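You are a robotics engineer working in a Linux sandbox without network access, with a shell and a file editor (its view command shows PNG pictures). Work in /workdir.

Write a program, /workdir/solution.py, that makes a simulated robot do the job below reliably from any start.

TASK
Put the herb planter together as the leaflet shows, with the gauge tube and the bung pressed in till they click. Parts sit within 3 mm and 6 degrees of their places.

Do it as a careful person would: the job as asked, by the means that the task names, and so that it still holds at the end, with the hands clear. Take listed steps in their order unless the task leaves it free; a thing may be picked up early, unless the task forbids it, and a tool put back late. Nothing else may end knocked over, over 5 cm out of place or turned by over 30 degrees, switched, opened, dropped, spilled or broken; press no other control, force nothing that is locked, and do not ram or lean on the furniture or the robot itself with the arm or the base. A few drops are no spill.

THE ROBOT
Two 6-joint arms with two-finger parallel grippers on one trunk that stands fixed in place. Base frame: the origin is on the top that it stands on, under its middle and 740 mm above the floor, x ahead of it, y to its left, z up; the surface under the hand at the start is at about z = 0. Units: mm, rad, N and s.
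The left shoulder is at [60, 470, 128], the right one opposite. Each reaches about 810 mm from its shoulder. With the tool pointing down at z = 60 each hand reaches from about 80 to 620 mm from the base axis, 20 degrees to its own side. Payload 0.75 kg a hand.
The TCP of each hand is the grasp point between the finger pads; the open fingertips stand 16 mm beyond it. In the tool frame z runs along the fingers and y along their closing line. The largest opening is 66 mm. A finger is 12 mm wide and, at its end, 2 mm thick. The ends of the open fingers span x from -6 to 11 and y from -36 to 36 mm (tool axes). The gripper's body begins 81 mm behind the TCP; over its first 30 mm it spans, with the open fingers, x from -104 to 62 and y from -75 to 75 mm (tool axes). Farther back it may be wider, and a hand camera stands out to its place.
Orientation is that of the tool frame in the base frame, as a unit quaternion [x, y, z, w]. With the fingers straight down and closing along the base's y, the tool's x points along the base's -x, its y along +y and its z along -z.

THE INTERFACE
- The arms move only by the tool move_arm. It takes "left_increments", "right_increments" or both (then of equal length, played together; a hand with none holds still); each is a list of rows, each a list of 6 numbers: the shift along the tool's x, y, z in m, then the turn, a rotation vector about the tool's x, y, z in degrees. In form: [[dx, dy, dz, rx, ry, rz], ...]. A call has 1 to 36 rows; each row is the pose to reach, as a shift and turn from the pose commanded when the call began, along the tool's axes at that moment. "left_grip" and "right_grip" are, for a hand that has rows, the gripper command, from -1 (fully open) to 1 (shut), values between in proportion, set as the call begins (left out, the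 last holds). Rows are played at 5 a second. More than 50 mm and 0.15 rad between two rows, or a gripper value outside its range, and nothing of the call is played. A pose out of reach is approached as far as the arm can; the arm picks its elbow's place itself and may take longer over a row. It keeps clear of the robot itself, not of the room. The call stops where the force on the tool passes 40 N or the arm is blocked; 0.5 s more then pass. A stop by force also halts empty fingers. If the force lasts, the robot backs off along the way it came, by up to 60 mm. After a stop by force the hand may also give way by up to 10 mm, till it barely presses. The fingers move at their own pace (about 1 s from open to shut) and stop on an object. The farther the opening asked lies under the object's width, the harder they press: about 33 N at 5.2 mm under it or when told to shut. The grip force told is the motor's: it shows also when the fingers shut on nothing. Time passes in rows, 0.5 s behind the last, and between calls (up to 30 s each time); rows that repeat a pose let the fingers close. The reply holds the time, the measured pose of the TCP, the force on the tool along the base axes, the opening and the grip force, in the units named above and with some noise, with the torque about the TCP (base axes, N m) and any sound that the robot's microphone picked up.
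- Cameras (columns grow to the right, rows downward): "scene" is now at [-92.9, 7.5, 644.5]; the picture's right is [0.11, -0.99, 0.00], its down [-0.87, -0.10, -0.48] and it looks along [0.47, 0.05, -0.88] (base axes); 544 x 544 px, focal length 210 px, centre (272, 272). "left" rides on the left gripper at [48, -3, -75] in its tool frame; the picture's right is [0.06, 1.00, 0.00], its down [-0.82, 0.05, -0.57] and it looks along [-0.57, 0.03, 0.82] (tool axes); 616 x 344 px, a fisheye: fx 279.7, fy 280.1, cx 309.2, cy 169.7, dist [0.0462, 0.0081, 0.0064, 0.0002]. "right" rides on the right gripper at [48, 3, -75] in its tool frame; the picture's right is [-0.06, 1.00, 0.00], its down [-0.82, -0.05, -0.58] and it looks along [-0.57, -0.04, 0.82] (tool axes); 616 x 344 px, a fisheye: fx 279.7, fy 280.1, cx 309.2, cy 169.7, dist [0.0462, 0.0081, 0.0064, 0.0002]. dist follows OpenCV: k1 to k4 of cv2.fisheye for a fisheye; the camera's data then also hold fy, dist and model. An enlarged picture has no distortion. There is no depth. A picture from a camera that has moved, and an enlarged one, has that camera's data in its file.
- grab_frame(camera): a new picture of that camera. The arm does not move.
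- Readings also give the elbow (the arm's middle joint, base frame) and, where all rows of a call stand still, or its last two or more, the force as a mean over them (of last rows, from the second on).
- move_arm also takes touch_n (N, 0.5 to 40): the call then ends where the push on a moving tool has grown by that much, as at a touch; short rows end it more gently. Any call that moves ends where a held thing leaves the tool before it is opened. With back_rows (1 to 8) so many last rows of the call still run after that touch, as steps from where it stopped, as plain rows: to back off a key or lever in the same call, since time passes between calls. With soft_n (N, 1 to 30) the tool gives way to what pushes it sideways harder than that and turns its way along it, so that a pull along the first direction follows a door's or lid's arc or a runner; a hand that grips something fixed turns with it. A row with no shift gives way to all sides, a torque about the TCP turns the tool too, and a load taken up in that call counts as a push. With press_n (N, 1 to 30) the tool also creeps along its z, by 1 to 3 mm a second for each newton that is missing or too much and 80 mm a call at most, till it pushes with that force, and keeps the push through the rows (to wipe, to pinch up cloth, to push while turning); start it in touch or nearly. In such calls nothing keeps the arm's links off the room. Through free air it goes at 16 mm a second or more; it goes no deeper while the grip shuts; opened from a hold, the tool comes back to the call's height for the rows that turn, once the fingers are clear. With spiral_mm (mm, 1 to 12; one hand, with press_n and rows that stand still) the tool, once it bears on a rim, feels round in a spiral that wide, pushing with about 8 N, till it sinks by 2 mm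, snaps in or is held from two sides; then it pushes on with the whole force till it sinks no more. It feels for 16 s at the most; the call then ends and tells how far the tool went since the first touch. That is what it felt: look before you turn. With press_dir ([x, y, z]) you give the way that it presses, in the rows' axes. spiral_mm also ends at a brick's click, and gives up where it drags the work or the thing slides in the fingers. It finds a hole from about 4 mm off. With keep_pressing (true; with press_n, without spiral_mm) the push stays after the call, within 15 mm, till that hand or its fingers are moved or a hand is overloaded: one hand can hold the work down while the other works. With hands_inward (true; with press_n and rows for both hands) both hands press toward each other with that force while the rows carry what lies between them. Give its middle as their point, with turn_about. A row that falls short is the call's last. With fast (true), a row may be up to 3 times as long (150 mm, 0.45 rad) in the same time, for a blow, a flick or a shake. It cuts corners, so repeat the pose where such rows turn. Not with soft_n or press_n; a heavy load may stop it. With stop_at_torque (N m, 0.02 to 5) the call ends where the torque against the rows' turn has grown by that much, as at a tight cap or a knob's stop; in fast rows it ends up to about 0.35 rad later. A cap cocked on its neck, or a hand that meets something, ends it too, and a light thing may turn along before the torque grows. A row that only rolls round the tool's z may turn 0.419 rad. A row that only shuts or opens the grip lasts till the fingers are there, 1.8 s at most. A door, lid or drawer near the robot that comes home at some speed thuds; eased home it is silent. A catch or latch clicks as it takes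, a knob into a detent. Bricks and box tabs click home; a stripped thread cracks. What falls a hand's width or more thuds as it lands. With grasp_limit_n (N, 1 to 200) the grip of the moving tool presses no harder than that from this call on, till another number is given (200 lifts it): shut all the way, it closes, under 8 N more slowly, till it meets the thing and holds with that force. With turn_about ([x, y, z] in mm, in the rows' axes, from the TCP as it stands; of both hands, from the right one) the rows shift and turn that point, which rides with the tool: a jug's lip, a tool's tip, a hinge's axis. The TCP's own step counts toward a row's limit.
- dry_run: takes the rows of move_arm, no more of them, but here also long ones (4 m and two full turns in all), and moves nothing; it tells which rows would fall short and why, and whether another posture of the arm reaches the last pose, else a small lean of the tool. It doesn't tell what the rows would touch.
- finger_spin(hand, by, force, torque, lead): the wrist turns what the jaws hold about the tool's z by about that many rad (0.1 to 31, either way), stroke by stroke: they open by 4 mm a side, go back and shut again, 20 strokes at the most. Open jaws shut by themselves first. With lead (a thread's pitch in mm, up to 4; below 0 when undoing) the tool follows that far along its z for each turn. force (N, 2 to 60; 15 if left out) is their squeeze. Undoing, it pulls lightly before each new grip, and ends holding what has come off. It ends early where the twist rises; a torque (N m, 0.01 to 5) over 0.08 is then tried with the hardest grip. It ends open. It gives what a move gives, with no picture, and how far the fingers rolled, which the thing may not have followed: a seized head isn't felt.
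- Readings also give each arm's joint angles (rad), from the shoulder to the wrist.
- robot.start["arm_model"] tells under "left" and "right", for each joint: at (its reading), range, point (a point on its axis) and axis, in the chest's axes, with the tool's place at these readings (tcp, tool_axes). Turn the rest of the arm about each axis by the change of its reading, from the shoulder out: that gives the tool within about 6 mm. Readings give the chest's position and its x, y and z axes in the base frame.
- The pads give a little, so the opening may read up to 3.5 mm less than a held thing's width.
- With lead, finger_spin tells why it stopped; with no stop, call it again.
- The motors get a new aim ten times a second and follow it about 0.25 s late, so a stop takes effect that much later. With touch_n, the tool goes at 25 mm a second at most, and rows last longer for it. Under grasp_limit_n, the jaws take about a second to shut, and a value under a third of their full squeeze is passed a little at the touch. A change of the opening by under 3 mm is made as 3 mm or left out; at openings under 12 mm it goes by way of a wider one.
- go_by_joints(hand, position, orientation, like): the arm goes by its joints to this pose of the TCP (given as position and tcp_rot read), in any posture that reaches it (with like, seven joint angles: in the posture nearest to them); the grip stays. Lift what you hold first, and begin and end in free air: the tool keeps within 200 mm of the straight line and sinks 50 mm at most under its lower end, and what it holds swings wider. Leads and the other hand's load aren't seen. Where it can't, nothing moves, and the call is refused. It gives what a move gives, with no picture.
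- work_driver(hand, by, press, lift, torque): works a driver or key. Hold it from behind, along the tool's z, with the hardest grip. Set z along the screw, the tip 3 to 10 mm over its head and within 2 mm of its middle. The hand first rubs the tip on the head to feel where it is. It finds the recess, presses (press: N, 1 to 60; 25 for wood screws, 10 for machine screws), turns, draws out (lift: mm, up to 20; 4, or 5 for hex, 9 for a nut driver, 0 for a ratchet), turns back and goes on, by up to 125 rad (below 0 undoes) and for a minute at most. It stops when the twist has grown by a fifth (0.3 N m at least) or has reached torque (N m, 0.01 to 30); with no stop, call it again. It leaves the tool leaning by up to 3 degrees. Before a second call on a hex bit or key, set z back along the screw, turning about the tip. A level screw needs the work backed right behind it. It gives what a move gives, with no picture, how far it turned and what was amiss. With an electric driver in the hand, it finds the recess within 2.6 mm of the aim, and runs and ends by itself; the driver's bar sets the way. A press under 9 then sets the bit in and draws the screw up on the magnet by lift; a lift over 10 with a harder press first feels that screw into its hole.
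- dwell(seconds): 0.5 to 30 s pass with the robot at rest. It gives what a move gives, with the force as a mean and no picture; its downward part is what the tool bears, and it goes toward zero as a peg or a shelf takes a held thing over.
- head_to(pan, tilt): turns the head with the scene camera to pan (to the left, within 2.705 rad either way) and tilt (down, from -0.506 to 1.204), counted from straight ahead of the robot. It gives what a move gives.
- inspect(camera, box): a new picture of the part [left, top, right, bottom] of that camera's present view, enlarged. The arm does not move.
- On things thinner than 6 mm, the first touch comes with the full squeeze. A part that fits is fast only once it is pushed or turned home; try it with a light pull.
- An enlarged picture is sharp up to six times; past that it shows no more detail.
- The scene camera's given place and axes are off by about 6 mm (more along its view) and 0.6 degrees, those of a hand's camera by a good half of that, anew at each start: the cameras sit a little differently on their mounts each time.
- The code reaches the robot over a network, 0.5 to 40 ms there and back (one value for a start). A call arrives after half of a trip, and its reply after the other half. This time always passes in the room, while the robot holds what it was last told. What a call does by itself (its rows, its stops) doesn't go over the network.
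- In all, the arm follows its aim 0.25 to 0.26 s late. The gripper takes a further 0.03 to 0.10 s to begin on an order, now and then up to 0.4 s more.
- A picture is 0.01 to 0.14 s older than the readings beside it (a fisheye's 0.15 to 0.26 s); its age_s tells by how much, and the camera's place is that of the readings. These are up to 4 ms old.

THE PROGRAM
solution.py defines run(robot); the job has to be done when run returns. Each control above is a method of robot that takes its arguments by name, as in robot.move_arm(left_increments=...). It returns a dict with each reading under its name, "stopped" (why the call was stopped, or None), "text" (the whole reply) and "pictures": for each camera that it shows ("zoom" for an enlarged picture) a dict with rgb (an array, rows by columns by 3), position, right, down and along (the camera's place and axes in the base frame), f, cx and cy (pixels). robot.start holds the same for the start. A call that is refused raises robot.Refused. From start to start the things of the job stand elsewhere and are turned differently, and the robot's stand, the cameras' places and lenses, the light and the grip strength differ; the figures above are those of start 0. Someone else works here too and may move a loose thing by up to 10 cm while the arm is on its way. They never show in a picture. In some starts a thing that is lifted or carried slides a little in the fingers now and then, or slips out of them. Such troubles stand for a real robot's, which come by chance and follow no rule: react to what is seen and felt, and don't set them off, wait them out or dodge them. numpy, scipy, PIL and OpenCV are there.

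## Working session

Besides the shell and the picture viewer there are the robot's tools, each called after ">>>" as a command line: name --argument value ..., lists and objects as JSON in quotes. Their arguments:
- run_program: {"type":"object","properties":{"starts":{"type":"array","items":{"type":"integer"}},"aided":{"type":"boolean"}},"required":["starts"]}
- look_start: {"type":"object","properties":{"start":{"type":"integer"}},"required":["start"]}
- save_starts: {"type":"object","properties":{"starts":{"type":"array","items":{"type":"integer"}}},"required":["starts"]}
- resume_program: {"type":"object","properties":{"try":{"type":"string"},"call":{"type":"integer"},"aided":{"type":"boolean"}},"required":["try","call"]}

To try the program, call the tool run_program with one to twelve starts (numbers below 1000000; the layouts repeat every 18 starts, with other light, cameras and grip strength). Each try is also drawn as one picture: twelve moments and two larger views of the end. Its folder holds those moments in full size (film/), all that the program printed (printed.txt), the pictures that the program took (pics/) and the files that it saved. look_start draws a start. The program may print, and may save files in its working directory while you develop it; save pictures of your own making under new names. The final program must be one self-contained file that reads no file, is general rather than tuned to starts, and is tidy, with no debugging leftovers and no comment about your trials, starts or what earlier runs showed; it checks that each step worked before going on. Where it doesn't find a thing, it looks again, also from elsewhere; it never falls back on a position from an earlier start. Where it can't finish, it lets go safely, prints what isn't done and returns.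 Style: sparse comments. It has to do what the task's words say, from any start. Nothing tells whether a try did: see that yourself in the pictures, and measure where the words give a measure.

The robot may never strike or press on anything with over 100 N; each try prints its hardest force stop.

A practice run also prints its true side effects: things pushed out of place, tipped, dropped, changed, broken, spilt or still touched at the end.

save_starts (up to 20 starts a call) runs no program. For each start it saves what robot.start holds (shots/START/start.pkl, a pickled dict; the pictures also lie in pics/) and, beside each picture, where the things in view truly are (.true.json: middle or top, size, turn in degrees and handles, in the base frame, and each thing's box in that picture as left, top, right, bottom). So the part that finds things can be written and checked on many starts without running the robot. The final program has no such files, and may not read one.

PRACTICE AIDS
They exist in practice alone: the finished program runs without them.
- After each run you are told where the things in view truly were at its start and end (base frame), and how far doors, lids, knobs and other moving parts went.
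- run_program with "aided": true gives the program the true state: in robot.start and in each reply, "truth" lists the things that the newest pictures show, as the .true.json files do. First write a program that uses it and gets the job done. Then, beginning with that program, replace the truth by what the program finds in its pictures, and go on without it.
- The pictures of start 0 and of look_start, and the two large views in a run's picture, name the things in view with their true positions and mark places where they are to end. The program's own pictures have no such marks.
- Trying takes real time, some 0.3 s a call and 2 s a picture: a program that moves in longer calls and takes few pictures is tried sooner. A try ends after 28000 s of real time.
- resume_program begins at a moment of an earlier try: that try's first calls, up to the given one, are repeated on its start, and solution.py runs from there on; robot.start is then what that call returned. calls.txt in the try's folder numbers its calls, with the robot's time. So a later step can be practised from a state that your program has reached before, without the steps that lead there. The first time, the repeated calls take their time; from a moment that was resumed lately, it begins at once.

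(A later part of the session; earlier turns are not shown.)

```bash
cd /workdir && cat dev/c_plan.py
```

```text
# ---------------------------------------------------------------- planning

PAD = 3.4
# Where each part can be held: the height on its axis, its width there and the cost of that choice.
HOLDS = {"float": [(78, 11.8, 0), (18, 24.9, 2)], "tube": [(56, 22, 0), (42, 22, 1), (28, 22, 2), (10.7, 28.8, 3)],
         "bung": [(17.5, 24.8, 0)], "deck": [(10, 19.7, 0)], **dict.fromkeys(POTS, [(47.5, 54, 0)])}
WEB = 5.5
# The leans (degrees, towards the camera) of a part in the fingers with which it may be fitted.
FITTING = {"float": (-35, 15), "tube": (-30, 15), "bung": (-30, 20), "deck": (-40, 40), **dict.fromkeys(POTS, (-45, 45))}
HOVERS = np.array([40, 60, 80, 100])

Grip = namedtuple("Grip", "part width opening lean cost")
Stop = namedtuple("Stop", "cost tool hover")
Move = namedtuple("Move", "cost kind name arm grip pick place goal")
Hold = namedtuple("Hold", "name arm grip")


@cache
def grips(name):
    """The ways to hold a part; part is its pose in the tool frame."""
    found = []
    for (height, width, cost), depth, lean in product(HOLDS[name], (4, 8, 11.5), range(-175, 181, 5)):
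        part = shift([PAD, 0, depth]) @ spin(1, np.pi - np.radians(lean)) @ shift(-height * UP)
        if name == "deck":
            found += [Grip(part @ spin(2, s * np.pi / 2) @ shift([-WEB, 0, 0]), width, 38, lean, abs(lean) / 10 + depth / 4)
                      for s in (-1, 1) if abs(lean) <= 40]
            continue
        balls = hand_balls(width) * [1, 1, 1, 0]
        if (clearance({name: part}, np.eye(4), balls[:BODY.start], table=False) > -0.8
                and clearance({name: part}, np.eye(4), hand_balls(width)[BODY], table=False) > 5):
            found += [Grip(part, width, min(WIDEST, width + 2 * gap), lean, cost + depth / 6 + extra)
                      for gap, extra in ((7, 0), (3, 2))]
    return found


@cache
def pokes(name, top):
    """The ways to set the shut fingertips 5 mm from the top or the foot of a part."""
    end = shift(SHAPES[name].high[2] * UP) @ spin(1, np.pi) if top else np.eye(4)
    found = []
    for lean, turn in product(range(0, 76, 15), np.arange(8) * np.pi / 4):
        tools = (end @ shift(np.outer(-np.arange(5, 12, 0.5), UP)) @ spin(1, np.radians(lean)) @ spin(2, turn)
                 @ shift([-PAD, 0, -16]))
        free = clearance({name: np.eye(4)}, tools, hand_balls(0), table=False) > 4.5
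        if free.any():
            found.append(Grip(inv(tools[free.argmax()]), 0, 0, lean, lean / 15))
    return found


def load_balls(name, part):
    """The held thing as balls in the tool frame."""
    balls = SHAPES[name].balls
    if name == "deck":
        balls = np.c_[box(np.linspace(-128, 128, 13), (-41, 0, 41), [6.5]), np.full(39, 8)]
    return np.c_[carry(part, balls[:, :3]), balls[:, 3]]


def seat_of(world, name):
    if name in HOLES and world["deck"][2, 3] > 30:
        return world["deck"] @ shift(np.subtract(SEATS[name], SEATS["deck"]))
    return world["tank"] @ shift(SEATS[name])


def cheapest(moves):
    return min((move for move in moves if move and move.cost < np.inf), key=lambda move: move.cost, default=None)


class Planner:
    """Finds how to bring a part nearer to its seat. Tool poses that were tried before cost more."""

    def __init__(self, arms, world, name, tried=(), hold=None):
        self.arms, self.name, self.tried, self.hold = arms, name, tried, hold
        self.now, self.seat, self.world = world[name], seat_of(world, name), without(world, name)

    def stops(self, arm, T, options):
        """For each grip, the best way for the hand to stand when the part is at T, or None."""
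        name, world = self.name, self.world
        rolls = spin(2, np.arange(1 if name == "deck" else 48) * np.pi / 24)
        tools = (T @ rolls @ inv([grip.part for grip in options])[:, None]).reshape(-1, 4, 4)
        index = np.repeat(np.arange(len(options)), len(rolls))
        hands = {opening: hand_balls(opening) for opening in {grip.opening for grip in options}}
        hands = np.array([hands[grip.opening] for grip in options])
        cost = 3 * (1 + tools[:, 2, 2])
        for old in self.tried:
            cost += 4 * np.exp(-norm((tools - old) * [2, 2, 2, 0.05], axis=(1, 2)))

        def sift(measure, least, scale, weight):
            nonlocal tools, index, cost
            if len(tools):
                value = measure() - least
                good = value > 0
                tools, index, cost = tools[good], index[good], cost[good] + weight * np.exp(-value[good] / scale)

        sift(lambda: -tools[:, 2, 2], 0.4, 1, 0)
        sift(lambda: np.minimum(arm.slack(tools), arm.slack(shift(HOVERS[0] * UP) @ tools)), 0.02, 0.08, 4)
        sift(lambda: clearance(world, tools, hands[index, TIPS], 8), 0.8, 1.5, 5)
        sift(lambda: arm.room(world, arm.joints(tools), hands[0, BODY], 25), 2, 6, 8)
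        sift(lambda: clearance(world, tools, hands[index, FINGERS], 15), 0, 3, 8)
        passed = world if name == "deck" else {**world, name: T}
        for height in (12, 28):
            sift(lambda: clearance(passed, shift(height * UP) @ tools, hands[index, :BODY.start], 8), 0.5, 2, 2)
        found = []
        for k, grip in enumerate(options):
            best, balls = None, np.r_[hands[k], load_balls(name, grip.part)] if grip.width else hands[k]
            for j in np.flatnonzero(index == k)[np.argsort(cost[index == k])][:3]:
                line = shift(np.outer(HOVERS, UP)) @ tools[j]
                gaps = clearance(world, line, balls, 22)
                gaps[arm.slack(line) < 0.02] = -1
                level = np.argmax(gaps - HOVERS / 20)
                total = cost[j] + (22 - gaps[level]) / 3
                if gaps[level] > 5 and (best is None or total < best.cost):
                    best = Stop(total, tools[j], HOVERS[level])
                if gaps[level] > 20:
                    break
            found.append(best)
        return found

    def picks(self, T, options):
        """For each arm, the (grip, stop) pairs that take the part at T, the best first."""
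        if self.hold and T is self.now:
            return {self.hold.arm: [(self.hold.grip, Stop(0, None, 0))]}
        found = {arm: [pair for pair in zip(options, self.stops(arm, T, options)) if pair[1]] for arm in self.arms}
        return {arm: sorted(pairs, key=lambda pair: pair[0].cost + pair[1].cost) for arm, pairs in found.items() if pairs}

    def best(self, picks, goal):
        """The cheapest move that starts with one of the picks and ends at goal."""
        moves, fitting = [], goal is self.seat
        low, high = FITTING[self.name] if fitting else (-180, 180)
        for arm, pairs in picks.items():
            pairs = [pair for pair in pairs if low <= pair[0].lean <= high]
            places = self.stops(arm, goal, [grip for grip, _ in pairs]) if pairs else ()
            moves += [Move(grip.cost + pick.cost + place.cost + fitting * abs(grip.lean + 5) / 15, "fit" if fitting else "put",
                           self.name, arm, grip, pick, place, goal) for (grip, pick), place in zip(pairs, places) if place]
        return cheapest(moves)

    def ease(self, T):
        """Roughly what it costs to take the part at T, with a surcharge if it can't be stood up from there."""
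        options = [grip for grip in grips(self.name) if tilt_of(T) > 30 or abs(grip.lean) <= 15]
        picks = self.picks(T, options[::1 + 2 * (len(options) // 120)])
        return min((grip.cost + stop.cost + 14 * (abs(grip.lean) > 68) for pairs in picks.values() for grip, stop in pairs),
                   default=np.inf)

    def places(self):
        """Free places on the table, the handiest first."""
        points = box(np.arange(60, 400, 15), np.arange(-330, 331, 15), [0])
        posts = np.array([(0, 0, z, 0) for z in (8, 40)], float)
        room = clearance(self.world, shift(points), posts, 85, table=False)
        way = norm(points - self.now[:3, 3], axis=1) + 0.5 * norm(points - self.seat[:3, 3], axis=1)
        chosen = []
        for k in np.argsort(way - 6 * room):
            if room[k] > 55 and all(norm(points[k] - other) > 70 for other in chosen):
                chosen.append(points[k])
        return chosen

    def aside(self):
        """A move to a free place: upright if that can be done, else lying with its top turned another way."""
        picks, moves = self.picks(self.now, grips(self.name)), []
        upright = {arm: [pair for pair in pairs if abs(pair[0].lean) < 68][:40] for arm, pairs in picks.items()}
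        places, lying = self.places(), resting(self.name, POSTURES[self.name][1])
        for place in places:
            move = self.best(upright, shift(place))
            if move:
                moves.append(move._replace(cost=move.cost + self.ease(move.goal)))
            if sum(move.cost < 24 for move in moves) == 3:
                break
        if all(move.cost > 24 for move in moves):
            for place, (arm, pairs), turn in product(places[:5], picks.items(), (-0.9, 0, 0.9)):
                toward = np.arctan2(*(arm.shoulder - place)[1::-1]) + turn
                move = self.best({arm: pairs[:25]}, flat(*place[:2], toward) @ lying)
                if move:
                    moves.append(move._replace(cost=move.cost + 12 + self.ease(move.goal)))
        return cheapest(moves)

    def shove(self):
        """A push along the axis of a lying part, to where the fingers have room round it."""
        moves = []
        for top in (False, True)[:1 + (self.name not in POTS)] if 45 < tilt_of(self.now) < 135 else ():
            picks, axis = self.picks(self.now, pokes(self.name, top)), unit(self.now[:3, 2] * [1, 1, 0]) * (1 - 2 * top)
            for veer in (-0.14, 0, 0.14) if picks else ():
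                line = shift(np.outer(np.arange(0, 101, 10), spot(spin(2, veer), axis)))
                gaps = clearance(self.world, shift(2 * UP) @ line @ self.now, SHAPES[self.name].balls, 10, table=False)
                for k in (k for k in (4, 6, 8, 10) if gaps[:k + 1].min() > min(0, gaps[0]) - 3):
                    ease = self.ease(line[k - 1] @ self.now)
                    for arm, pairs in picks.items() if ease < np.inf else ():
                        for grip, stop in pairs[:12]:
                            tools = line[:k + 2] @ stop.tool
                            gap = arm.room(self.world, arm.joints(tools), hand_balls(0), 8).min()
                            if gap > 1 and arm.slack(tools).min() > 0.02:
                                cost = 9 + grip.cost + stop.cost + ease + k / 2 - gap / 2 - gaps[:k + 1].mean() / 4
                                moves.append(Move(cost, "shove", self.name, arm, grip, stop,
                                                  stop._replace(tool=line[k] @ stop.tool), line[k] @ self.now))
                    if ease < 6:
                        break
        return cheapest(moves)

    def press(self):
        """A push on the top of a part that stands in its hole."""
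        picks = self.picks(self.now, [grip for grip in pokes(self.name, True) if grip.lean <= 30])
        return cheapest(Move(grip.cost + stop.cost, "press", self.name, arm, grip, stop, stop, self.seat)
                        for arm, ((grip, stop), *_) in picks.items())

    def clear(self):
        move = self.aside()
        return move if self.hold or move and move.cost < 18 else cheapest([move, self.shove()])

    def onward(self):
        low, high = FITTING[self.name]
        direct = self.best(self.picks(self.now, [grip for grip in grips(self.name) if low <= grip.lean <= high]), self.seat)
        if self.name == "deck" or direct and direct.cost < 22:
            return direct
        detour = self.clear()
        return direct if direct and (not detour or direct.cost < min(36, detour.cost + 5)) else detour
```

```bash
cd /workdir && sed -n 1,330p dev/d_skills.py
```

```text
# ---------------------------------------------------------------- looking

TABLE = (-20, 560), (-480, 480)
ORDER = ("float", "deck", "tube", "bung") + POTS
# The least score at which a thing counts as seen.
SURE = {"leaflet": 0.25, "tank": 0.33, "deck": 0.42, "gauge board": 0.35, "seedling board": 0.35,
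        "float": 0.36, "tube": 0.38, "bung": 0.42, **dict.fromkeys(POTS, 0.4)}


def marks_of(name, T):
    """Points that span a thing."""
    shape = SHAPES[name]
    if name in PARTS:
        return carry(T, shape.balls[shape.balls[:, 2] < (53 if name in POTS else 99), :3])
    return carry(T, slab(*shape.high[:2], 8, shape.high[2:], 8))


def apart(name, a, b):
    """How far any end of a thing is between two poses."""
    ends = box([0], [0], [0, 2 * heart(name)[2]]) if name in PARTS else box([-130, 130], [-45, 45], [0])
    return norm(carry(a - b, ends), axis=1).max()


def around(point, reach):
    return [(centre - reach, centre + reach) for centre in point[:2]]


class Eyes:
    """Keeps the picture of the world up to date."""

    def __init__(self, robot):
        self.robot = robot
        self.arms = [Arm(robot, side) for side in ("left", "right")]
        self.world = {"stand": np.eye(4)}
        self.rng = np.random.default_rng(0)
        self.hold = self.scene = self.eye = None
        self.fitted, self.unsure, self.scores = set(), set(), {}
        self.lenses = {arm: Picture(robot.start["pictures"][arm.name], arm.tool() @ arm.mount, self.world,
                                    jaws=(inv(arm.mount), WIDEST)) for arm in self.arms}

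    def loaded(self, arm):
        return bool(self.hold) and self.hold.arm is arm

    def travel(self, arm, q, opening=None, want=25.0, world=None):
        world, balls, pace = world or self.world, hand_balls(max(arm.opening, opening or 0)), 1.0
        if self.loaded(arm):
            world, pace = without(world, self.hold.name), 0.6
            balls = np.r_[balls, load_balls(self.hold.name, self.hold.grip.part)]
        if norm((q - arm.q) * LEVER) > 20:
            arm.sweep(route(arm, world, q, balls, want), pace, opening=opening)
        if opening is not None and abs(opening - arm.opening) > 3:
            arm.wait(5, opening=opening)

    def retire(self, arm):
        """Take an arm out of the way; with a load it stays low."""
        if not self.loaded(arm):
            self.travel(arm, arm.rest, want=35.0)
            arm.anchor()
            return
        name, _, grip = self.hold
        places = box((210, 270, 330), arm.side * np.array([340, 400]), (110, 150, 190))
        tools = (shift(places)[:, None] @ spin(2, np.arange(12) * np.pi / 6) @ pose(arm.tool()[:3, :3], 0 * UP)).reshape(-1, 4, 4)
        q, balls = arm.joints(tools), np.r_[hand_balls(arm.opening), load_balls(name, grip.part)]
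        cost = (norm((q - arm.q) * LEVER, axis=1) / 10 + tools[:, 2, 3] / 5 + 1000 * (arm.slack(tools) < 0.02)
                - 3 * arm.room(without(self.world, name), q, balls, 35))
        self.travel(arm, q[cost.argmin()])

    def go(self, arm, q, opening=None):
        for other in self.arms:
            if other is not arm:
                self.retire(other)
        self.travel(arm, q, opening)

    def park(self):
        for arm in self.arms:
            self.retire(arm)

    def shoot_scene(self):
        whole = self.robot.grab_frame(camera="scene")["pictures"]["scene"]
        boxes = [np.array([u - 0.37, -0.33, u + 0.37, 0.41]) * whole["f"] + 272 for u in (-0.36, 0.36)]
        tiles = [self.robot.inspect(camera="scene", box=b.clip(0, 544).astype(int).tolist())["pictures"]["zoom"] for b in boxes]
        self.eye = camera_pose(whole) if self.eye is None else self.eye
        self.scene = Picture(stitch(whole, tiles), self.eye, self.world)

    def snap(self, arm, points=None):
        """A picture from the hand, enlarged round the points if there are any."""
        arm.wait(1)
        camera, lens = arm.tool() @ arm.mount, self.lenses[arm]
        if points is None:
            data = self.robot.grab_frame(camera=arm.name)["pictures"][arm.name]
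        else:
            pixels, size = lens.project(carry(inv(camera), points)), np.array(lens.rgb.shape[1::-1])
            half = np.clip(np.ptp(pixels, axis=0).max() / 2 + 25, 70, 150)
            middle = np.clip((pixels.min(0) + pixels.max(0)) / 2, half, size - half)
            window = np.r_[middle - half, middle + half].astype(int).tolist()
            data = self.robot.inspect(camera=arm.name, box=window)["pictures"]["zoom"]
        picture = Picture(data, camera, self.world, lens.mat, (inv(arm.mount), arm.opening))
        lens.mat = picture.mat
        return picture

    def viewpoints(self, arm, world, marks, places, back, gap):
        """Joint values that put the hand's axis through one of the places, and the share of the marks in view."""
        count, any_turn = 3000, lambda: spin(2, self.rng.uniform(-np.pi, np.pi, 3000))
        T = (shift(self.rng.choice(places, count)) @ any_turn() @ spin(1, np.pi - self.rng.uniform(0, 0.9, count))
             @ any_turn() @ shift([0, 0, -back]))
        T = T[arm.slack(T) > 0.05][:600]
        T = T[arm.room(world, arm.joints(T), hand_balls(WIDEST)[::2], gap) > gap - 1] if len(T) else T
        if not len(T):
            return np.zeros((0, 6)), np.zeros(0)
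        cameras = T @ arm.mount
        u, v = np.moveaxis((self.lenses[arm].project(carry(inv(cameras), marks)) - [308, 172]) / 280, -1, 0)
        rays = cameras[:, None, :3, 3] - marks
        seen = (abs(u) < 0.95) & (abs(v) < 0.55) & ((v < 0.3 * abs(u) - 0.15) | (abs(u) < 0.25))
        return arm.joints(T), (seen & (unit(rays)[..., 2] > 0.6) & (norm(rays, axis=-1) < 380)).mean(1)

    def calibrate(self):
        """Fit the scene camera and both arms' errors to the tank, the deck and the boards. Returns whether that held."""
        first, eye, shots = dict(self.world), self.eye, []
        names = [name for name in FLATS[1:] if name in first]
        spread = np.r_[ARM_SPREAD, ARM_SPREAD, 6, 6, 12, [0.012] * 3, [15, 15, 0.05] * len(names)]

        def model(x):
            for arm, error in zip(self.arms, x[:34].reshape(2, -1)):
                arm.correct(error)
            moved = {name: first[name] @ flat(*error) for name, error in zip(names, x[40:].reshape(-1, 3))}
            return [eye @ twist(x[34:40])] + [arm.tool(q) @ arm.mount for arm, q in shots], {**first, **moved}

        def fit(reaches, start):
            x, support = adjust(pictures, names, model, spread, reaches, start)
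            (self.eye, *_), self.world = model(x)
            return x, support

        pictures = [self.scene]
        x, _ = fit((20, 14, 9, 6, 4, 3), 0.0)
        for arm in self.arms:
            room = {**self.world, "clutter": np.eye(4)}
            marks = np.vstack([marks_of(name, self.world[name]) for name in ("tank", "deck")])
            places = self.rng.uniform([60, -30, 130], [400, 280, 190], (500, 3)) * [1, arm.side, 1] + marks.mean(0) * [0, 1, 0]
            q, share = self.viewpoints(arm, room, marks, places, 0, 25)
            q = q[share >= min(0.55, np.sort(share)[-25:][0])]
            unlike = norm((q[:, None] - q) * [2, 2, 1.5, 1, 1, 0.6], axis=2)
            todo = [unlike.sum(1).argmin()]
            while len(todo) < 6:
                todo.append(unlike[todo].min(0).argmax())
            k, reaches = todo[0], (40, 30, 22, 15, 10, 6, 4, 2)
            while todo:
                k = todo.pop(unlike[k, todo].argmin())
                self.travel(arm, q[k], WIDEST, world=room)
                pictures.append(self.snap(arm))
                shots.append((arm, arm.q))
                x, support = fit(reaches, x)
                reaches = 15, 10, 6, 4, 2, 1.5
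            self.travel(arm, arm.rest, world=room)
        shares, counts = np.reshape(list(support.values()), (len(pictures), len(names), 2)).T
        return np.sort((shares * counts).sum(0) / (counts.sum(0) + 1))[1] > 0.4

    def prepare(self):
        for arm in self.arms:
            arm.sweep([arm.rest], opening=WIDEST)
        self.robot.head_to(pan=0, tilt=1.05)
        for _ in range(4):
            self.shoot_scene()
            for name in FLATS:
                score, T = locate([self.scene], self.world, name, ((300, 720), TABLE[1]) if name == "leaflet" else TABLE, lift=8)
                if score > 0.7 * SURE[name]:
                    foot = T[:3, 3] + (self.eye - T)[:3, 3] * T[2, 3] / (T - self.eye)[2, 3]
                    self.world[name] = flat(*foot[:2], yaw_of(T))
            if "tank" in self.world and "deck" in self.world and self.calibrate():
                return
        raise Trouble("the cameras could not be matched to the tank and the deck")

    def find(self, name, views=(), area=TABLE):
        """Look for a thing in the scene picture and in the views: where it was, else all over the area."""
        known = [self.world[name]] if name in self.world else []
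        fixed = name in FLATS and (name != "deck" or name in self.fitted)
        lift = 4 if views and not fixed else 0
        score, T = locate([self.scene, *views], self.world, name, None, known, lift)
        if score < 0.85 * self.scores.get(name, 1) or apart(name, T, known[0]) > 6:
            scenes = [self.scene.masked(self.world, ("tank", "leaflet", "float"))] * (name == "tube") + [self.scene]
            levels = [0] if name != "deck" else [DECK_SEAT] if fixed else [0, 57]
            for scene, level in product(scenes, levels):
                other = locate([scene, *views], self.world, name, area, (), lift, level)
                score, T = other if other[0] > score + 0.03 else (score, T)
                if name == "tube" and other[0] > SURE[name]:
                    break
        self.note("find", name, score, T, views)
        return (score, T) if score > SURE[name] else (0, None)

    def record(self, name, T):
        """Note a thing's pose; what is fitted together moves as one."""
        if name == ("deck" if "deck" in self.fitted else "tank"):
            change = T @ inv(self.world[name])
            self.world.update({part: change @ self.world[part] for part in self.fitted | {"tank"}})
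        self.world[name] = T

    def survey(self, last=None):
        """Look at everything from above with the arms out of the way, and closely at what has changed."""
        picture = self.view(last) if last in self.unsure and last in self.world and not self.hold else None
        self.park()
        self.shoot_scene()
        hidden = {"tank", "float"} | self.fitted & {"tube", "bung"} if "deck" in self.fitted else set()
        if self.hold:
            hidden |= {self.hold.name} | self.fitted - {"deck"}
        for name in FLATS + POTS + ("bung", "float", "tube"):
            if name in hidden or name == last and picture and self.examine(name, picture):
                continue
            score, T = self.find(name, area=((300, 720), TABLE[1]) if name == "leaflet" else TABLE)
            leeway = 2 if name in FLATS else 10 if name in self.fitted else 4
            if T is not None:
                self.scores[name] = score
                if name in self.world and apart(name, T, self.world[name]) < leeway:
                    continue
                self.record(name, T)
            self.unsure |= {name} - {"leaflet", *BOARDS}
            self.fitted -= {name} - {"deck"}
        for name in ("tank", *ORDER):
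            if name in self.unsure - hidden and not self.hold and not self.examine(name):
                self.seek(name)

    def look_at(self, marks, back, name=None):
        """Put a hand's camera at the handiest place that shows the marks well. Returns the arm, or None."""
        middle, choices = marks.mean(0), []
        for arm in self.arms:
            q, share = self.viewpoints(arm, self.world, marks, [middle], back, 35)
            cameras = arm.tool(q) @ arm.mount
            alike = unit(cameras[:, :3, 3] - middle) @ unit(self.eye[:3, 3] - middle)
            cost = norm((q - arm.q) * LEVER, axis=1) / 400 + 4 * (1 - share) + 10 * (alike - 0.8).clip(0)
            for k in np.argsort(cost)[:12]:
                shown = self.lenses[arm].shows(without(self.world, name), marks, cameras[k]).mean()
                choices.append((cost[k] + 6 * (1 - shown), arm, q[k]))
        if not choices:
            return None
        _, arm, q = min(choices, key=lambda choice: choice[0])
        self.go(arm, q, WIDEST)
        return arm

    def view(self, name):
        marks = marks_of(name, self.world[name])
        arm = self.look_at(marks, 105, name)
        return arm and self.snap(arm, marks if name in PARTS else None)

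    def examine(self, name, picture=None):
        """Settle where a thing is with a second view. Returns whether it was seen."""
        if name not in self.world:
            return False
        picture = picture or self.view(name)
        before = self.scores.pop(name, None)
        score, T = self.find(name, [picture] if picture else [], around(spot(self.world[name], heart(name)), 70))
        if T is None:
            return False
        self.scores[name] = before or score
        self.record(name, T)
        self.unsure.discard(name)
        return True

    def seek(self, name):
        """Search the table from the hands for a thing that the head doesn't see, beginning where it was last."""
        last = self.world[name][:3, 3] if name in self.world else self.world["tank"][:3, 3]
        places = box((110, 330), (-420, -210, 0, 210, 420), [20])
        for place in [last * [1, 1, 0] + 20 * UP, *sorted(places, key=lambda place: norm(place - last))]:
            arm = self.look_at(place + box((-90, 0, 90), (-90, 0, 90), [0]), 170, name)
            level = DECK_SEAT * (name in self.fitted)
            score, T = locate([self.snap(arm)], self.world, name, around(place, 190), (), 2, level) if arm else (0, None)
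            self.note("seek", name, place, score, T)
            if score > SURE[name]:
                self.record(name, T)
                if self.examine(name):
                    return
        if name in PARTS:
            self.world.pop(name, None)


# ---------------------------------------------------------------- the job

SQUEEZE = {"float": 20, "deck": 200, "tube": 200, "bung": 200, **dict.fromkeys(POTS, 16)}
# Heights above its seat: from where a part is lined up, where it meets the rim of its hole, and below which it is in.
ENTRY = {"float": (70, 22, 6), "deck": (70, 8, 3.5), "tube": (44, 9.5, 5.5), "bung": (22, 10, 7.3),
         **dict.fromkeys(POTS, (52, 41, 4))}
# Offsets (along and across the camera's view) at which a part feels for its hole.
TAPS = [(0, 0), (1.3, 0), (-1.3, 0), (0, 1.3), (0, -1.3), (2.6, 0), (-2.6, 0), (0, 0),
        (1.6, 1.6), (-1.6, 1.6), (-1.6, -1.6), (1.6, -1.6)]


def squared(name, part, grip):
    """A held part's pose in the tool frame after the flat jaws have lined it up."""
    centre = spot(inv(grip.part), np.array([PAD, 0, 8])) * (1 if name == "deck" else UP)
    lean = np.arctan2(part[0, 2], part[2, 2]) - np.arctan2(grip.part[0, 2], grip.part[2, 2])
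    return shift(spot(part, centre) * [1, 0, 1]) @ spin(1, lean) @ pose(grip.part[:3, :3], 0 * UP) @ shift(-centre)


class Job(Eyes):
    def __init__(self, robot):
        super().__init__(robot)
        self.tried, self.failures, self.alarms = [], Counter(), {}
        self.last = None

    def doubt(self, name, support, T):
        """Raise Trouble unless a close look bears out where a thing should be. Returns its pose."""
        old = self.world[name]
        if support > 0.4 and apart(name, T, old) < 6:
            return T
        if name in self.alarms and apart(name, self.alarms.pop(name), old) < 3:
            return old
        self.alarms[name] = old
        self.unsure.add(name)
        raise Trouble(f"the {name} is not where it was")

    def approach(self, move):
        """Bring the fingers to a part, guided by a picture from just above it. Returns the tool's pose there."""
        arm, name, grip, tool = move.arm, move.name, move.grip, move.pick.tool
        above, T = shift(move.pick.hover * UP) @ tool, self.world[name]
        wide = clearance(self.world, above, hand_balls(WIDEST), 15) > 12
        self.go(arm, arm.joints(above), WIDEST if wide else max(grip.opening, 20))
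        picture = self.snap(arm, marks_of(name, T) if name in PARTS else None)
        support, seen = refine([picture], self.world, name, T, (3, 0.5, 0.01, 0.04 if name in PARTS else 0.02), (5, 3, 2, 1.5, 1.5))
        self.note("fetch", picture, name, seen, support, T)
        if name in PARTS and agreement(picture, self.world, name, seen) < 0.2:
            support = 0
        self.world[name] = seen = self.doubt(name, support, seen)
        tool = shift(spot(seen - T, inv(grip.part)[:3, 3])) @ tool if name in PARTS else seen @ inv(T) @ tool
        self.tried.append(tool)
        self.unsure.add(name)
        self.last = name
        arm.wait(5, opening=grip.opening)
        if arm.lower(shift(UP) @ tool, 6) is not None and arm.miss(tool) > 3.5:
            raise Trouble(f"the fingers met something on the way to the {name}")
        arm.settle(tool)
        self.note("grasp", arm, tool)
```

```bash
cd /workdir && sed -n 330,630p dev/d_skills.py; cat dev/e_debug.py
```

```text
        self.note("grasp", arm, tool)
        return tool

    def fetch(self, move):
        arm, name, grip = move.arm, move.name, move.grip
        tool = self.approach(move)
        arm.wait(8, opening=0, grasp_limit_n=SQUEEZE[name])
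        self.note("shut", arm, tool)
        self.hold = Hold(name, arm, grip._replace(part=squared(name, inv(arm.tool()) @ self.world[name], grip)))
        if not -5 < arm.opening - grip.width < 2.5:
            self.let_go(move.pick.hover)
            raise Trouble(f"the fingers missed the {name}")
        arm.rise(move.pick.hover)

    def shove(self, move):
        arm, tool = move.arm, self.approach(move)
        way, free = (move.place.tool - move.pick.tool)[:3, 3], arm.force
        for length in np.arange(5, norm(way) + 6, 5):
            arm.learn(*arm.step(shift(length * unit(way)) @ tool))
            self.note("shoved", arm, shift(length * unit(way)) @ tool)
            if norm(arm.force - free) > 20:
                break
        self.world[move.name] = shift((length - 5) * unit(way)) @ self.world[move.name]
        arm.settle(shift(-12 * unit(way)) @ arm.tool(), 2)
        arm.rise(move.pick.hover)

    def push_home(self, arm, tool, pushes):
        """Push down ever harder till it clicks; tool is where the hand stands when the part is home."""
        clicks = arm.clicks
        with suppress(Trouble):
            for push in pushes:
                height = (arm.tool() - tool)[2, 3]
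                if arm.clicks > clicks or height < -6:
                    break
                arm.step(shift(height * UP) @ tool, push)
                self.note("push", arm, tool)
        arm.step(arm.tool())

    def press(self, move):
        arm, name, clicks = move.arm, move.name, move.arm.clicks
        tool = self.approach(move)
        tool = shift(((self.world[name] - move.goal)[2, 3] + 5) * -UP) @ tool
        arm.lower(shift(-3 * UP) @ tool, 20)
        self.note("lowered", arm, tool)
        self.push_home(arm, tool, (10, 18, 24, 29, 33, 37, 41, 46, 52, 60))
        if arm.clicks > clicks or self.failures[name, "press"] and (arm.tool() - tool)[2, 3] < 1.5:
            self.finish(name)
        arm.rise(move.pick.hover)
        if name not in self.fitted:
            raise Trouble(f"the {name} did not click")

    def finish(self, name):
        self.world[name] = seat_of(self.world, name)
        self.fitted.add(name)
        self.unsure.discard(name)
        self.note("fitted", name)

    def let_go(self, height):
        name, arm, grip = self.hold
        self.world[name], self.hold, self.last = arm.tool() @ grip.part, None, name
        self.unsure.add(name)
        arm.wait(5, opening=grip.opening)
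        arm.rise(height)

    def check_hold(self):
        name, arm, grip = self.hold
        self.world[name] = arm.tool() @ grip.part
        if arm.opening < grip.width - 6:
            self.hold = self.last = None
            self.unsure.add(name)
            raise Trouble(f"the {name} slipped out of the fingers")

    def sight(self, goal):
        """See how the part lies in the fingers. Returns the picture."""
        self.check_hold()
        name, arm, grip = self.hold
        picture = self.snap(arm, np.r_[marks_of(name, self.world[name]), marks_of(name, goal)[:8]] if name in PARTS else None)
        tool, pads = picture.pose @ inv(arm.mount), shift([PAD, 0, 8])

        def model(x):
            return [picture.pose], {**self.world, name: tool @ pads @ twist(x) @ inv(pads) @ grip.part}

        spread = (1, 0.3, 2, 0.01, 0.06, 0.01) if name == "deck" else (3, 0.3, 3, 0.005, 0.1, 0.005)
        best, x = 0.3, np.zeros(6)
        for sunk, lean in (0, 0), (6, 0), (12, 0), (0, 0.2), (0, -0.2):
            fit, support = adjust([picture], [name], model, spread, (5, 3, 2, 1.5, 1), np.r_[-sunk * tool[2, :3], 0, lean, 0])
            if support[0, name][0] > best + 0.1:
                best, x = support[0, name][0], fit
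            if best > 0.75:
                break
        slid = apart(name, model(x)[1][name], tool @ grip.part)
        self.world[name] = model(x * np.interp(slid, (1.5, 3), (0.5, 1)))[1][name]
        self.note("held", picture, name, self.world[name], best, tool @ grip.part, x)
        self.hold = Hold(name, arm, grip._replace(part=inv(tool) @ self.world[name]))
        if slid > 7:
            raise Trouble(f"the {name} slid in the fingers")
        return picture

    def sight_seat(self, picture):
        """Make sure of the held part's seat, and return it."""
        name = self.hold.name
        base = "deck" if name in HOLES else "tank"
        T = self.world[base]
        if name == "deck":
            self.shoot_scene()
            fits = [refine([self.scene], self.world, base, T @ flat(x, 0, 0), (5, 0, 0, 0.02), (10, 6, 4, 3))
                    for x in (0, *range(-96, 97, 16))]
            support, seen = max(fits, key=lambda fit: fit[0] + 0.04 * (fit is fits[0]))
            self.note("base", self.scene, base, seen, support, T)
            self.doubt(base, support + 0.1, seen)
            return seat_of(self.world, name) if apart(base, seen, T) < 2.5 else seen @ shift(SEATS[name])
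        support, seen = refine([picture], self.world, base, T, (2, 0.2, 0, 0.002), (4, 3, 2, 1.5))
        self.note("base", picture, base, seen, support, T)
        return seat_of({**self.world, base: self.doubt(base, support, seen)}, name)

    def hover(self, move, height):
        """Carry the held part over its goal and down to this height. Returns the turn of the part about its axis."""
        arm, roll = move.arm, inv(move.goal) @ move.place.tool @ move.grip.part
        tool = move.goal @ roll @ inv(self.hold.grip.part)
        self.go(arm, arm.joints(shift(move.place.hover * UP) @ tool))
        self.check_hold()
        if height < move.place.hover:
            arm.lower(shift(height * UP) @ tool)
        return roll

    def put(self, move):
        arm, roll = move.arm, self.hover(move, 16)
        self.sight(move.goal)
        tool = move.goal @ roll @ inv(self.hold.grip.part)
        self.tried.append(tool)
        arm.settle(shift(8 * UP) @ tool, 1.2)
        arm.lower(shift(-6 * UP) @ tool, 20)
        self.note("lowered", arm, tool)
        self.let_go(move.place.hover)

    def feel(self, arm, name, tool):
        """Lower the held part at one offset after another. Returns the tool's pose once the part has gone in."""
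        _, rim, inside = ENTRY[name]
        along = unit(tool[:3, 0] * [1, 1, 0])
        highest = -np.inf
        for a, b in TAPS[:1 if name in POTS else None]:
            goal = shift(a * along + b * np.cross(UP, along)) @ tool
            above = shift((max(rim, highest) + 3.5) * UP) @ goal
            if highest > -np.inf or arm.lower(shift(UP) @ above) is None:
                arm.settle(above, 0.5)
            self.note("entry", arm, above)
            arm.lower(shift(-5 * UP) @ goal, 18 if name in POTS else rim + 10)
            self.note("lowered", arm, tool)
            self.check_hold()
            height = (arm.tool() - tool)[2, 3]
            if height < max(inside, min(highest, rim + 8) - 2.3):
                return goal
            highest = max(highest, height)
            if highest > rim + 12:
                break
        return None

    def fit(self, move):
        arm, name = move.arm, move.name
        roll, clicks = self.hover(move, ENTRY[name][0]), arm.clicks
        picture = self.sight(move.goal)
        tool = self.sight_seat(picture) @ roll @ inv(self.hold.grip.part)
        self.tried.append(tool)
        arm.settle(shift((arm.tool() - tool)[2, 3] * UP) @ tool, 1.2, 3)
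        inside = self.feel(arm, name, tool)
        if inside is None and name not in POTS and (name != "deck" or (arm.tool() - tool)[2, 3] > 12):
            self.unsure.add("deck" if name in HOLES else "tank")
            self.failures[name, "hole"] += 1
            raise Trouble(f"the {name} did not find its place")
        if name in ("tube", "bung") and arm.clicks == clicks:
            self.push_home(arm, inside, (8, 14, 19, 23, 26, 29, 32))
        snapped = name in ("tube", "bung") and arm.clicks > clicks
        try:
            self.let_go(move.place.hover)
        finally:
            if snapped:
                self.finish(name)

    def off_seat(self, name):
        """How far a part is beside and above its seat, and its tilt."""
        T = inv(seat_of(self.world, name)) @ self.world[name]
        if name == "deck":
            return apart(name, flat(*T[:2, 3], yaw_of(T)), np.eye(4)), T[2, 3], tilt_of(T)
        return norm(spot(T, heart(name))[:2]), T[2, 3], tilt_of(T)

    def next_part(self):
        """The first part that isn't in its place."""
        for name in ORDER:
            if name in self.fitted:
                continue
            if name in ("tube", "bung") or name in self.unsure or name not in self.world:
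                return name
            self.note("offseat", name)
            if not np.less(self.off_seat(name), {"float": (7, 7, 10), "deck": (3.5, 3.5, 2)}.get(name, (4, 3, 5))).all():
                return name
            if name == "deck":
                self.world["tank"] = flat(*self.world[name][:2, 3], yaw_of(self.world[name]))
            self.finish(name)
        return None

    def neighbours(self, name):
        """The loose parts by their gap to this one, as it lies now and on its way into its seat."""
        others = [other for other in PARTS if other in self.world and other not in self.fitted | {name}]
        poses = [seat_of(self.world, name), *(shift(z * UP) @ self.world[name] for z in (16, 32) if name == "deck")]
        poses += [shift(z * UP) @ poses[0] for z in ((-40, -20) if name == "deck" else (20, 40))]
        return sorted((min(clearance({name: T}, self.world[other], SHAPES[other].balls, 100, table=False) for T in poses), other)
                      for other in others)

    def choose(self, name):
        """The next move for this part, or for one that is in its way."""
        def planner(name):
            return Planner(self.arms, self.world, name, self.tried, self.hold)

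        if self.hold:
            again = name == "deck" or not self.failures.pop((name, "hole"), 0)
            return planner(name).onward() if again and name == self.next_part() else planner(name).aside()
        if name in ("tube", "bung") and np.less(self.off_seat(name), (3.5, 8, 7)).all() and self.failures[name, "press"] < 3:
            return planner(name).press()
        near = self.neighbours(name)
        move = None if near and near[0][0] < -1 else planner(name).onward()
        for gap, other in near:
            if not move and gap < 100:
                move = planner(other).clear()
        return move

    def recover(self):
        """After a step that went wrong: see what is still held, and back away from the work."""
        for arm in self.arms:
            with suppress(Trouble):
                if self.loaded(arm):
                    arm.wait(4)
                    self.check_hold()
            with suppress(Trouble):
                if arm.room(self.world, arm.q, hand_balls(arm.opening)) < 15:
                    arm.rise(40)

    def advance(self):
        """Take one step. Returns whether there is more to do."""
        last, self.last = self.last, None
        self.survey(last)
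        name = self.hold.name if self.hold else self.next_part()
        if name is None:
            return False
        self.failures[name, "steps"] += 1
        if self.failures[name, "steps"] > 12 or self.failures[name, "lost"] > 1:
            return False
        self.note("world", name)
        if name not in self.world or name in self.unsure and not self.hold:
            self.failures[name, "lost"] += 1
            raise Trouble(f"the {name} is nowhere to be seen")
        move = self.choose(name)
        if move is None:
            self.unsure.add(name)
            self.failures[name, "steps"] += 3
            raise Trouble(f"there is no way to move the {name}")
        self.note("move", move)
        if move.kind in ("fit", "put") and not self.hold:
            self.fetch(move)
        try:
            getattr(self, move.kind)(move)
        except Trouble:
            self.failures[name, move.kind] += 1
            raise
        return True

    def work(self):
        self.prepare()
        for _ in range(70):
            try:
                if not self.advance():
                    return
            except (Trouble, self.robot.Refused) as trouble:
                print(trouble)
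                self.recover()

    def wind_up(self):
        """Set down whatever is held and take the hands away."""
        with suppress(Trouble):
            if self.hold:
                arm = self.hold.arm
                self.check_hold()
                arm.lower(shift(-self.world[self.hold.name][2, 3] * UP) @ arm.tool(), 40)
                self.let_go(50)
        with suppress(Trouble):
            self.park()


def run(robot):
    job = Job(robot)
    try:
        job.work()
    except Trouble as trouble:
        print(trouble)
    finally:
        job.wind_up()
    left = [name for name in ORDER if name not in job.fitted]
    print("not done: " + ", ".join(left) if left else "the planter is put together")


import time as _time, pickle as _pickle, traceback as _tb
np.set_printoptions(precision=1, suppress=True, linewidth=200)
_NAMES={'planter tank':'tank','planter deck':'deck','basil seedling':'basil','chive seedling':'chive','cress seedling':'cress','level float':'float','gauge tube':'tube','filler bung':'bung','planter leaflet':'leaflet','gauge board':'gauge board','seedling board':'seedling board'}
_log=open('log.txt','w'); _S={'n':0,'calls':0,'truth':{},'clock':0}
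def _say(*a):
    print(f"[{_S['calls']} {_S['clock']:.0f}s]",*a,file=_log,flush=True)
_print=print
def print(*a,**k):
    _print(*a,**k)
    if 'file' not in k: _say('PRINT',*a)
def _draw(pic,world,names,col):
    im=pic if isinstance(pic,tuple) else (pic,np.ascontiguousarray(pic.rgb[...,::-1]).copy()); p=im[0]
    for n in names:
        if n not in world or not SHAPES[n].faces: continue
        T=inv(p.pose)@world[n]; P=outline(SHAPES[n],inv(T)[:3,3],2.5)[0]; P=P[p.shows(world,carry(world[n],P))]
        for u in p.project(carry(T,P)): cv2.circle(im[1],tuple(np.round(u*8).astype(int).tolist()),7,col,-1,cv2.LINE_AA,3)
    return im
def _save(tag,im):
    _S['n']+=1; f=f"d{_S['n']:03d}_{tag}.jpg"; cv2.imwrite(f,im); return f
class _Robot:
    def __init__(s,r): s.r=r; s.start=r.start; s.Refused=r.Refused
    def __getattr__(s,k):
        def f(**kw):
            r=getattr(s.r,k)(**kw); _S['calls']+=1; _S['clock']=r.get('clock',_S['clock'])
            for t in r.get('truth') or []:
                if t['name'] in _NAMES: _S['truth'][_NAMES[t['name']]]=t
            for l in r['text'].split('\n'):
                if not l.startswith(('clock','left_','right_','chest','head pan','left joints','right joints','stops so far')) and k=='move_arm': _say('   TEXT',l[:200])
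            return r
        return f
def _vs(job,name):
    t=_S['truth'].get(name)
    if not t or name not in job.world: return ''
    T=job.world[name]; c=spot(T,np.array([0,0,t['size'][2]/2]))
    return f"{name} err {c-t['centre']} tilt {float(tilt_of(T)):.0f}/{t['tilt']} z {t['foot_top_z']}"
def _dump(kind,pic,world,name,T0,T):
    d={'rgb':cv2.imencode('.jpg',pic.rgb,[cv2.IMWRITE_JPEG_QUALITY,96])[1],'f':float(pic.focal[0]),'fy':float(pic.focal[1]),'cx':pic.centre[0]+0.5,'cy':pic.centre[1]+0.5,'dist':pic.bend}
    with open('dump.pkl','ab') as f: _pickle.dump(dict(kind=kind,data=d,pose=pic.pose,mat=pic.mat,jaws=getattr(pic,'_j',None),world=dict(world),name=name,T0=T0,T=T,call=_S['calls'],truth=dict(_S['truth'])),f)
_pi=Picture.__init__
def _pinit(self,data,pose,world,mat=MAT,jaws=None): _pi(self,data,pose,world,mat,jaws); self._j=jaws
Picture.__init__=_pinit
def _note(self,kind,*a):
    if kind in('fetch','held','base'):
        pic,name,T,sup,T0=a[:5]; w={**self.world,name:T}
        im=_draw(_draw(pic,{**w,name:T0},[name],(255,0,0)),w,[name],(0,0,255))
        _dump(kind,pic,self.world,name,T0,T)
        _say(kind,name,f'support {sup:.2f} agree {agreement(pic,self.world,name,T):.2f} moved',spot(T-T0,heart(name)),f'{apart(name,T,T0):.1f}',(a[5]*[1,1,1,57,57,57]) if len(a)>5 else '',_save(kind+'_'+name,im[1]))
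    elif kind in('grasp','shut','entry','lowered','push','shoved'):
        arm,T=a; _say(kind,'err',(arm.tool()-T)[:3,3],np.degrees(untwist(inv(T)@arm.tool())[3:]),'F',arm.force,'open',arm.opening,'clicks',arm.clicks)
    elif kind=='move':
        m=a[0]; _say('MOVE',m.kind,m.name,m.arm.name,'to',m.goal[:3,3],f'tilt {float(tilt_of(m.goal)):.0f} cost {m.cost:.1f} lean {m.grip.lean} open {m.grip.opening} hover {m.pick.hover} {m.place.hover} tooltilt {180-float(tilt_of(m.place.tool)):.0f}')
    elif kind=='world':
        _dump('world',self.scene,self.world,a[0],None,None)
        _say('WORLD next',a[0],{k:round(float(v),2) for k,v in self.scores.items()},_save('world',_draw(self.scene,self.world,self.world,(0,0,255))[1][250:850,150:1210]))
        for n in self.world:
            if _vs(self,n) and (n==a[0] or not _S.get('w')): _say('    ',_vs(self,n))
        _S['w']=1
    elif kind=='fitted':
        _say('FITTED',a[0],_vs(self,a[0]))
    elif kind=='offseat':
        o=np.array(self.off_seat(a[0]))
        if o[0]<30: _say('offseat',a[0],o)
    elif kind=='find':
        name,score,T,views=a; T0=self.world.get(name)
        if views: _dump('exam',views[0],self.world,name,T0,T)
        if T is None or score<SURE[name]+0.1 or T0 is not None and apart(name,T,T0)>4: _say('find',name,f'{score:.2f}',len(views),'' if T is None else T[:3,3],'' if T is None or T0 is None else f'moved {apart(name,T,T0):.1f} tilt {float(tilt_of(T)):.0f}')
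    elif kind=='seek':
        _say('seek',a[0],a[1],f'{a[2]:.2f}','' if a[3] is None else a[3][:3,3],_save('seek',_draw(_S['pic'],{**self.world,**({a[0]:a[3]} if a[3] is not None else {})},[a[0]],(0,0,255))[1]))
    else: _say(kind,*a)
Job.note=_note
_ex=Job.examine
def _examine(self,name,picture=None):
    T0=self.world.get(name); ok=_ex(self,name,picture); p=_S.get('pic') if picture is None else picture
    f=_save('exam_'+name,_draw(p,self.world,[name],(0,0,255))[1]) if p is not None else ''
    _say('examine',name,ok,self.world[name][:3,3] if ok else '',f'moved {apart(name,T0,self.world[name]):.1f}' if ok else '',_vs(self,name),f); return ok
Job.examine=_examine
_sn=Job.snap
def _snap(self,*a):
    _S['pic']=_sn(self,*a); return _S['pic']
Job.snap=_snap
_adj=adjust
def adjust(pictures,names,*a,**k):
    x,s=_adj(pictures,names,*a,**k)
    if len(pictures)==13:
        sh,c=np.reshape(list(s.values()),(13,len(names),2)).T; _say('calib',((sh*c).sum(0)/(c.sum(0)+1)*100).round(),'\n',x[:34].reshape(2,-1)/ARM_SPREAD,x[34:40]*[1,1,1,57,57,57])
    return x,s
_run=run
def run(robot):
    t=_time.process_time()
    try: _run(_Robot(robot))
    except Exception: _say(_tb.format_exc()); raise
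    _say('END cpu',round(_time.process_time()-t))
```

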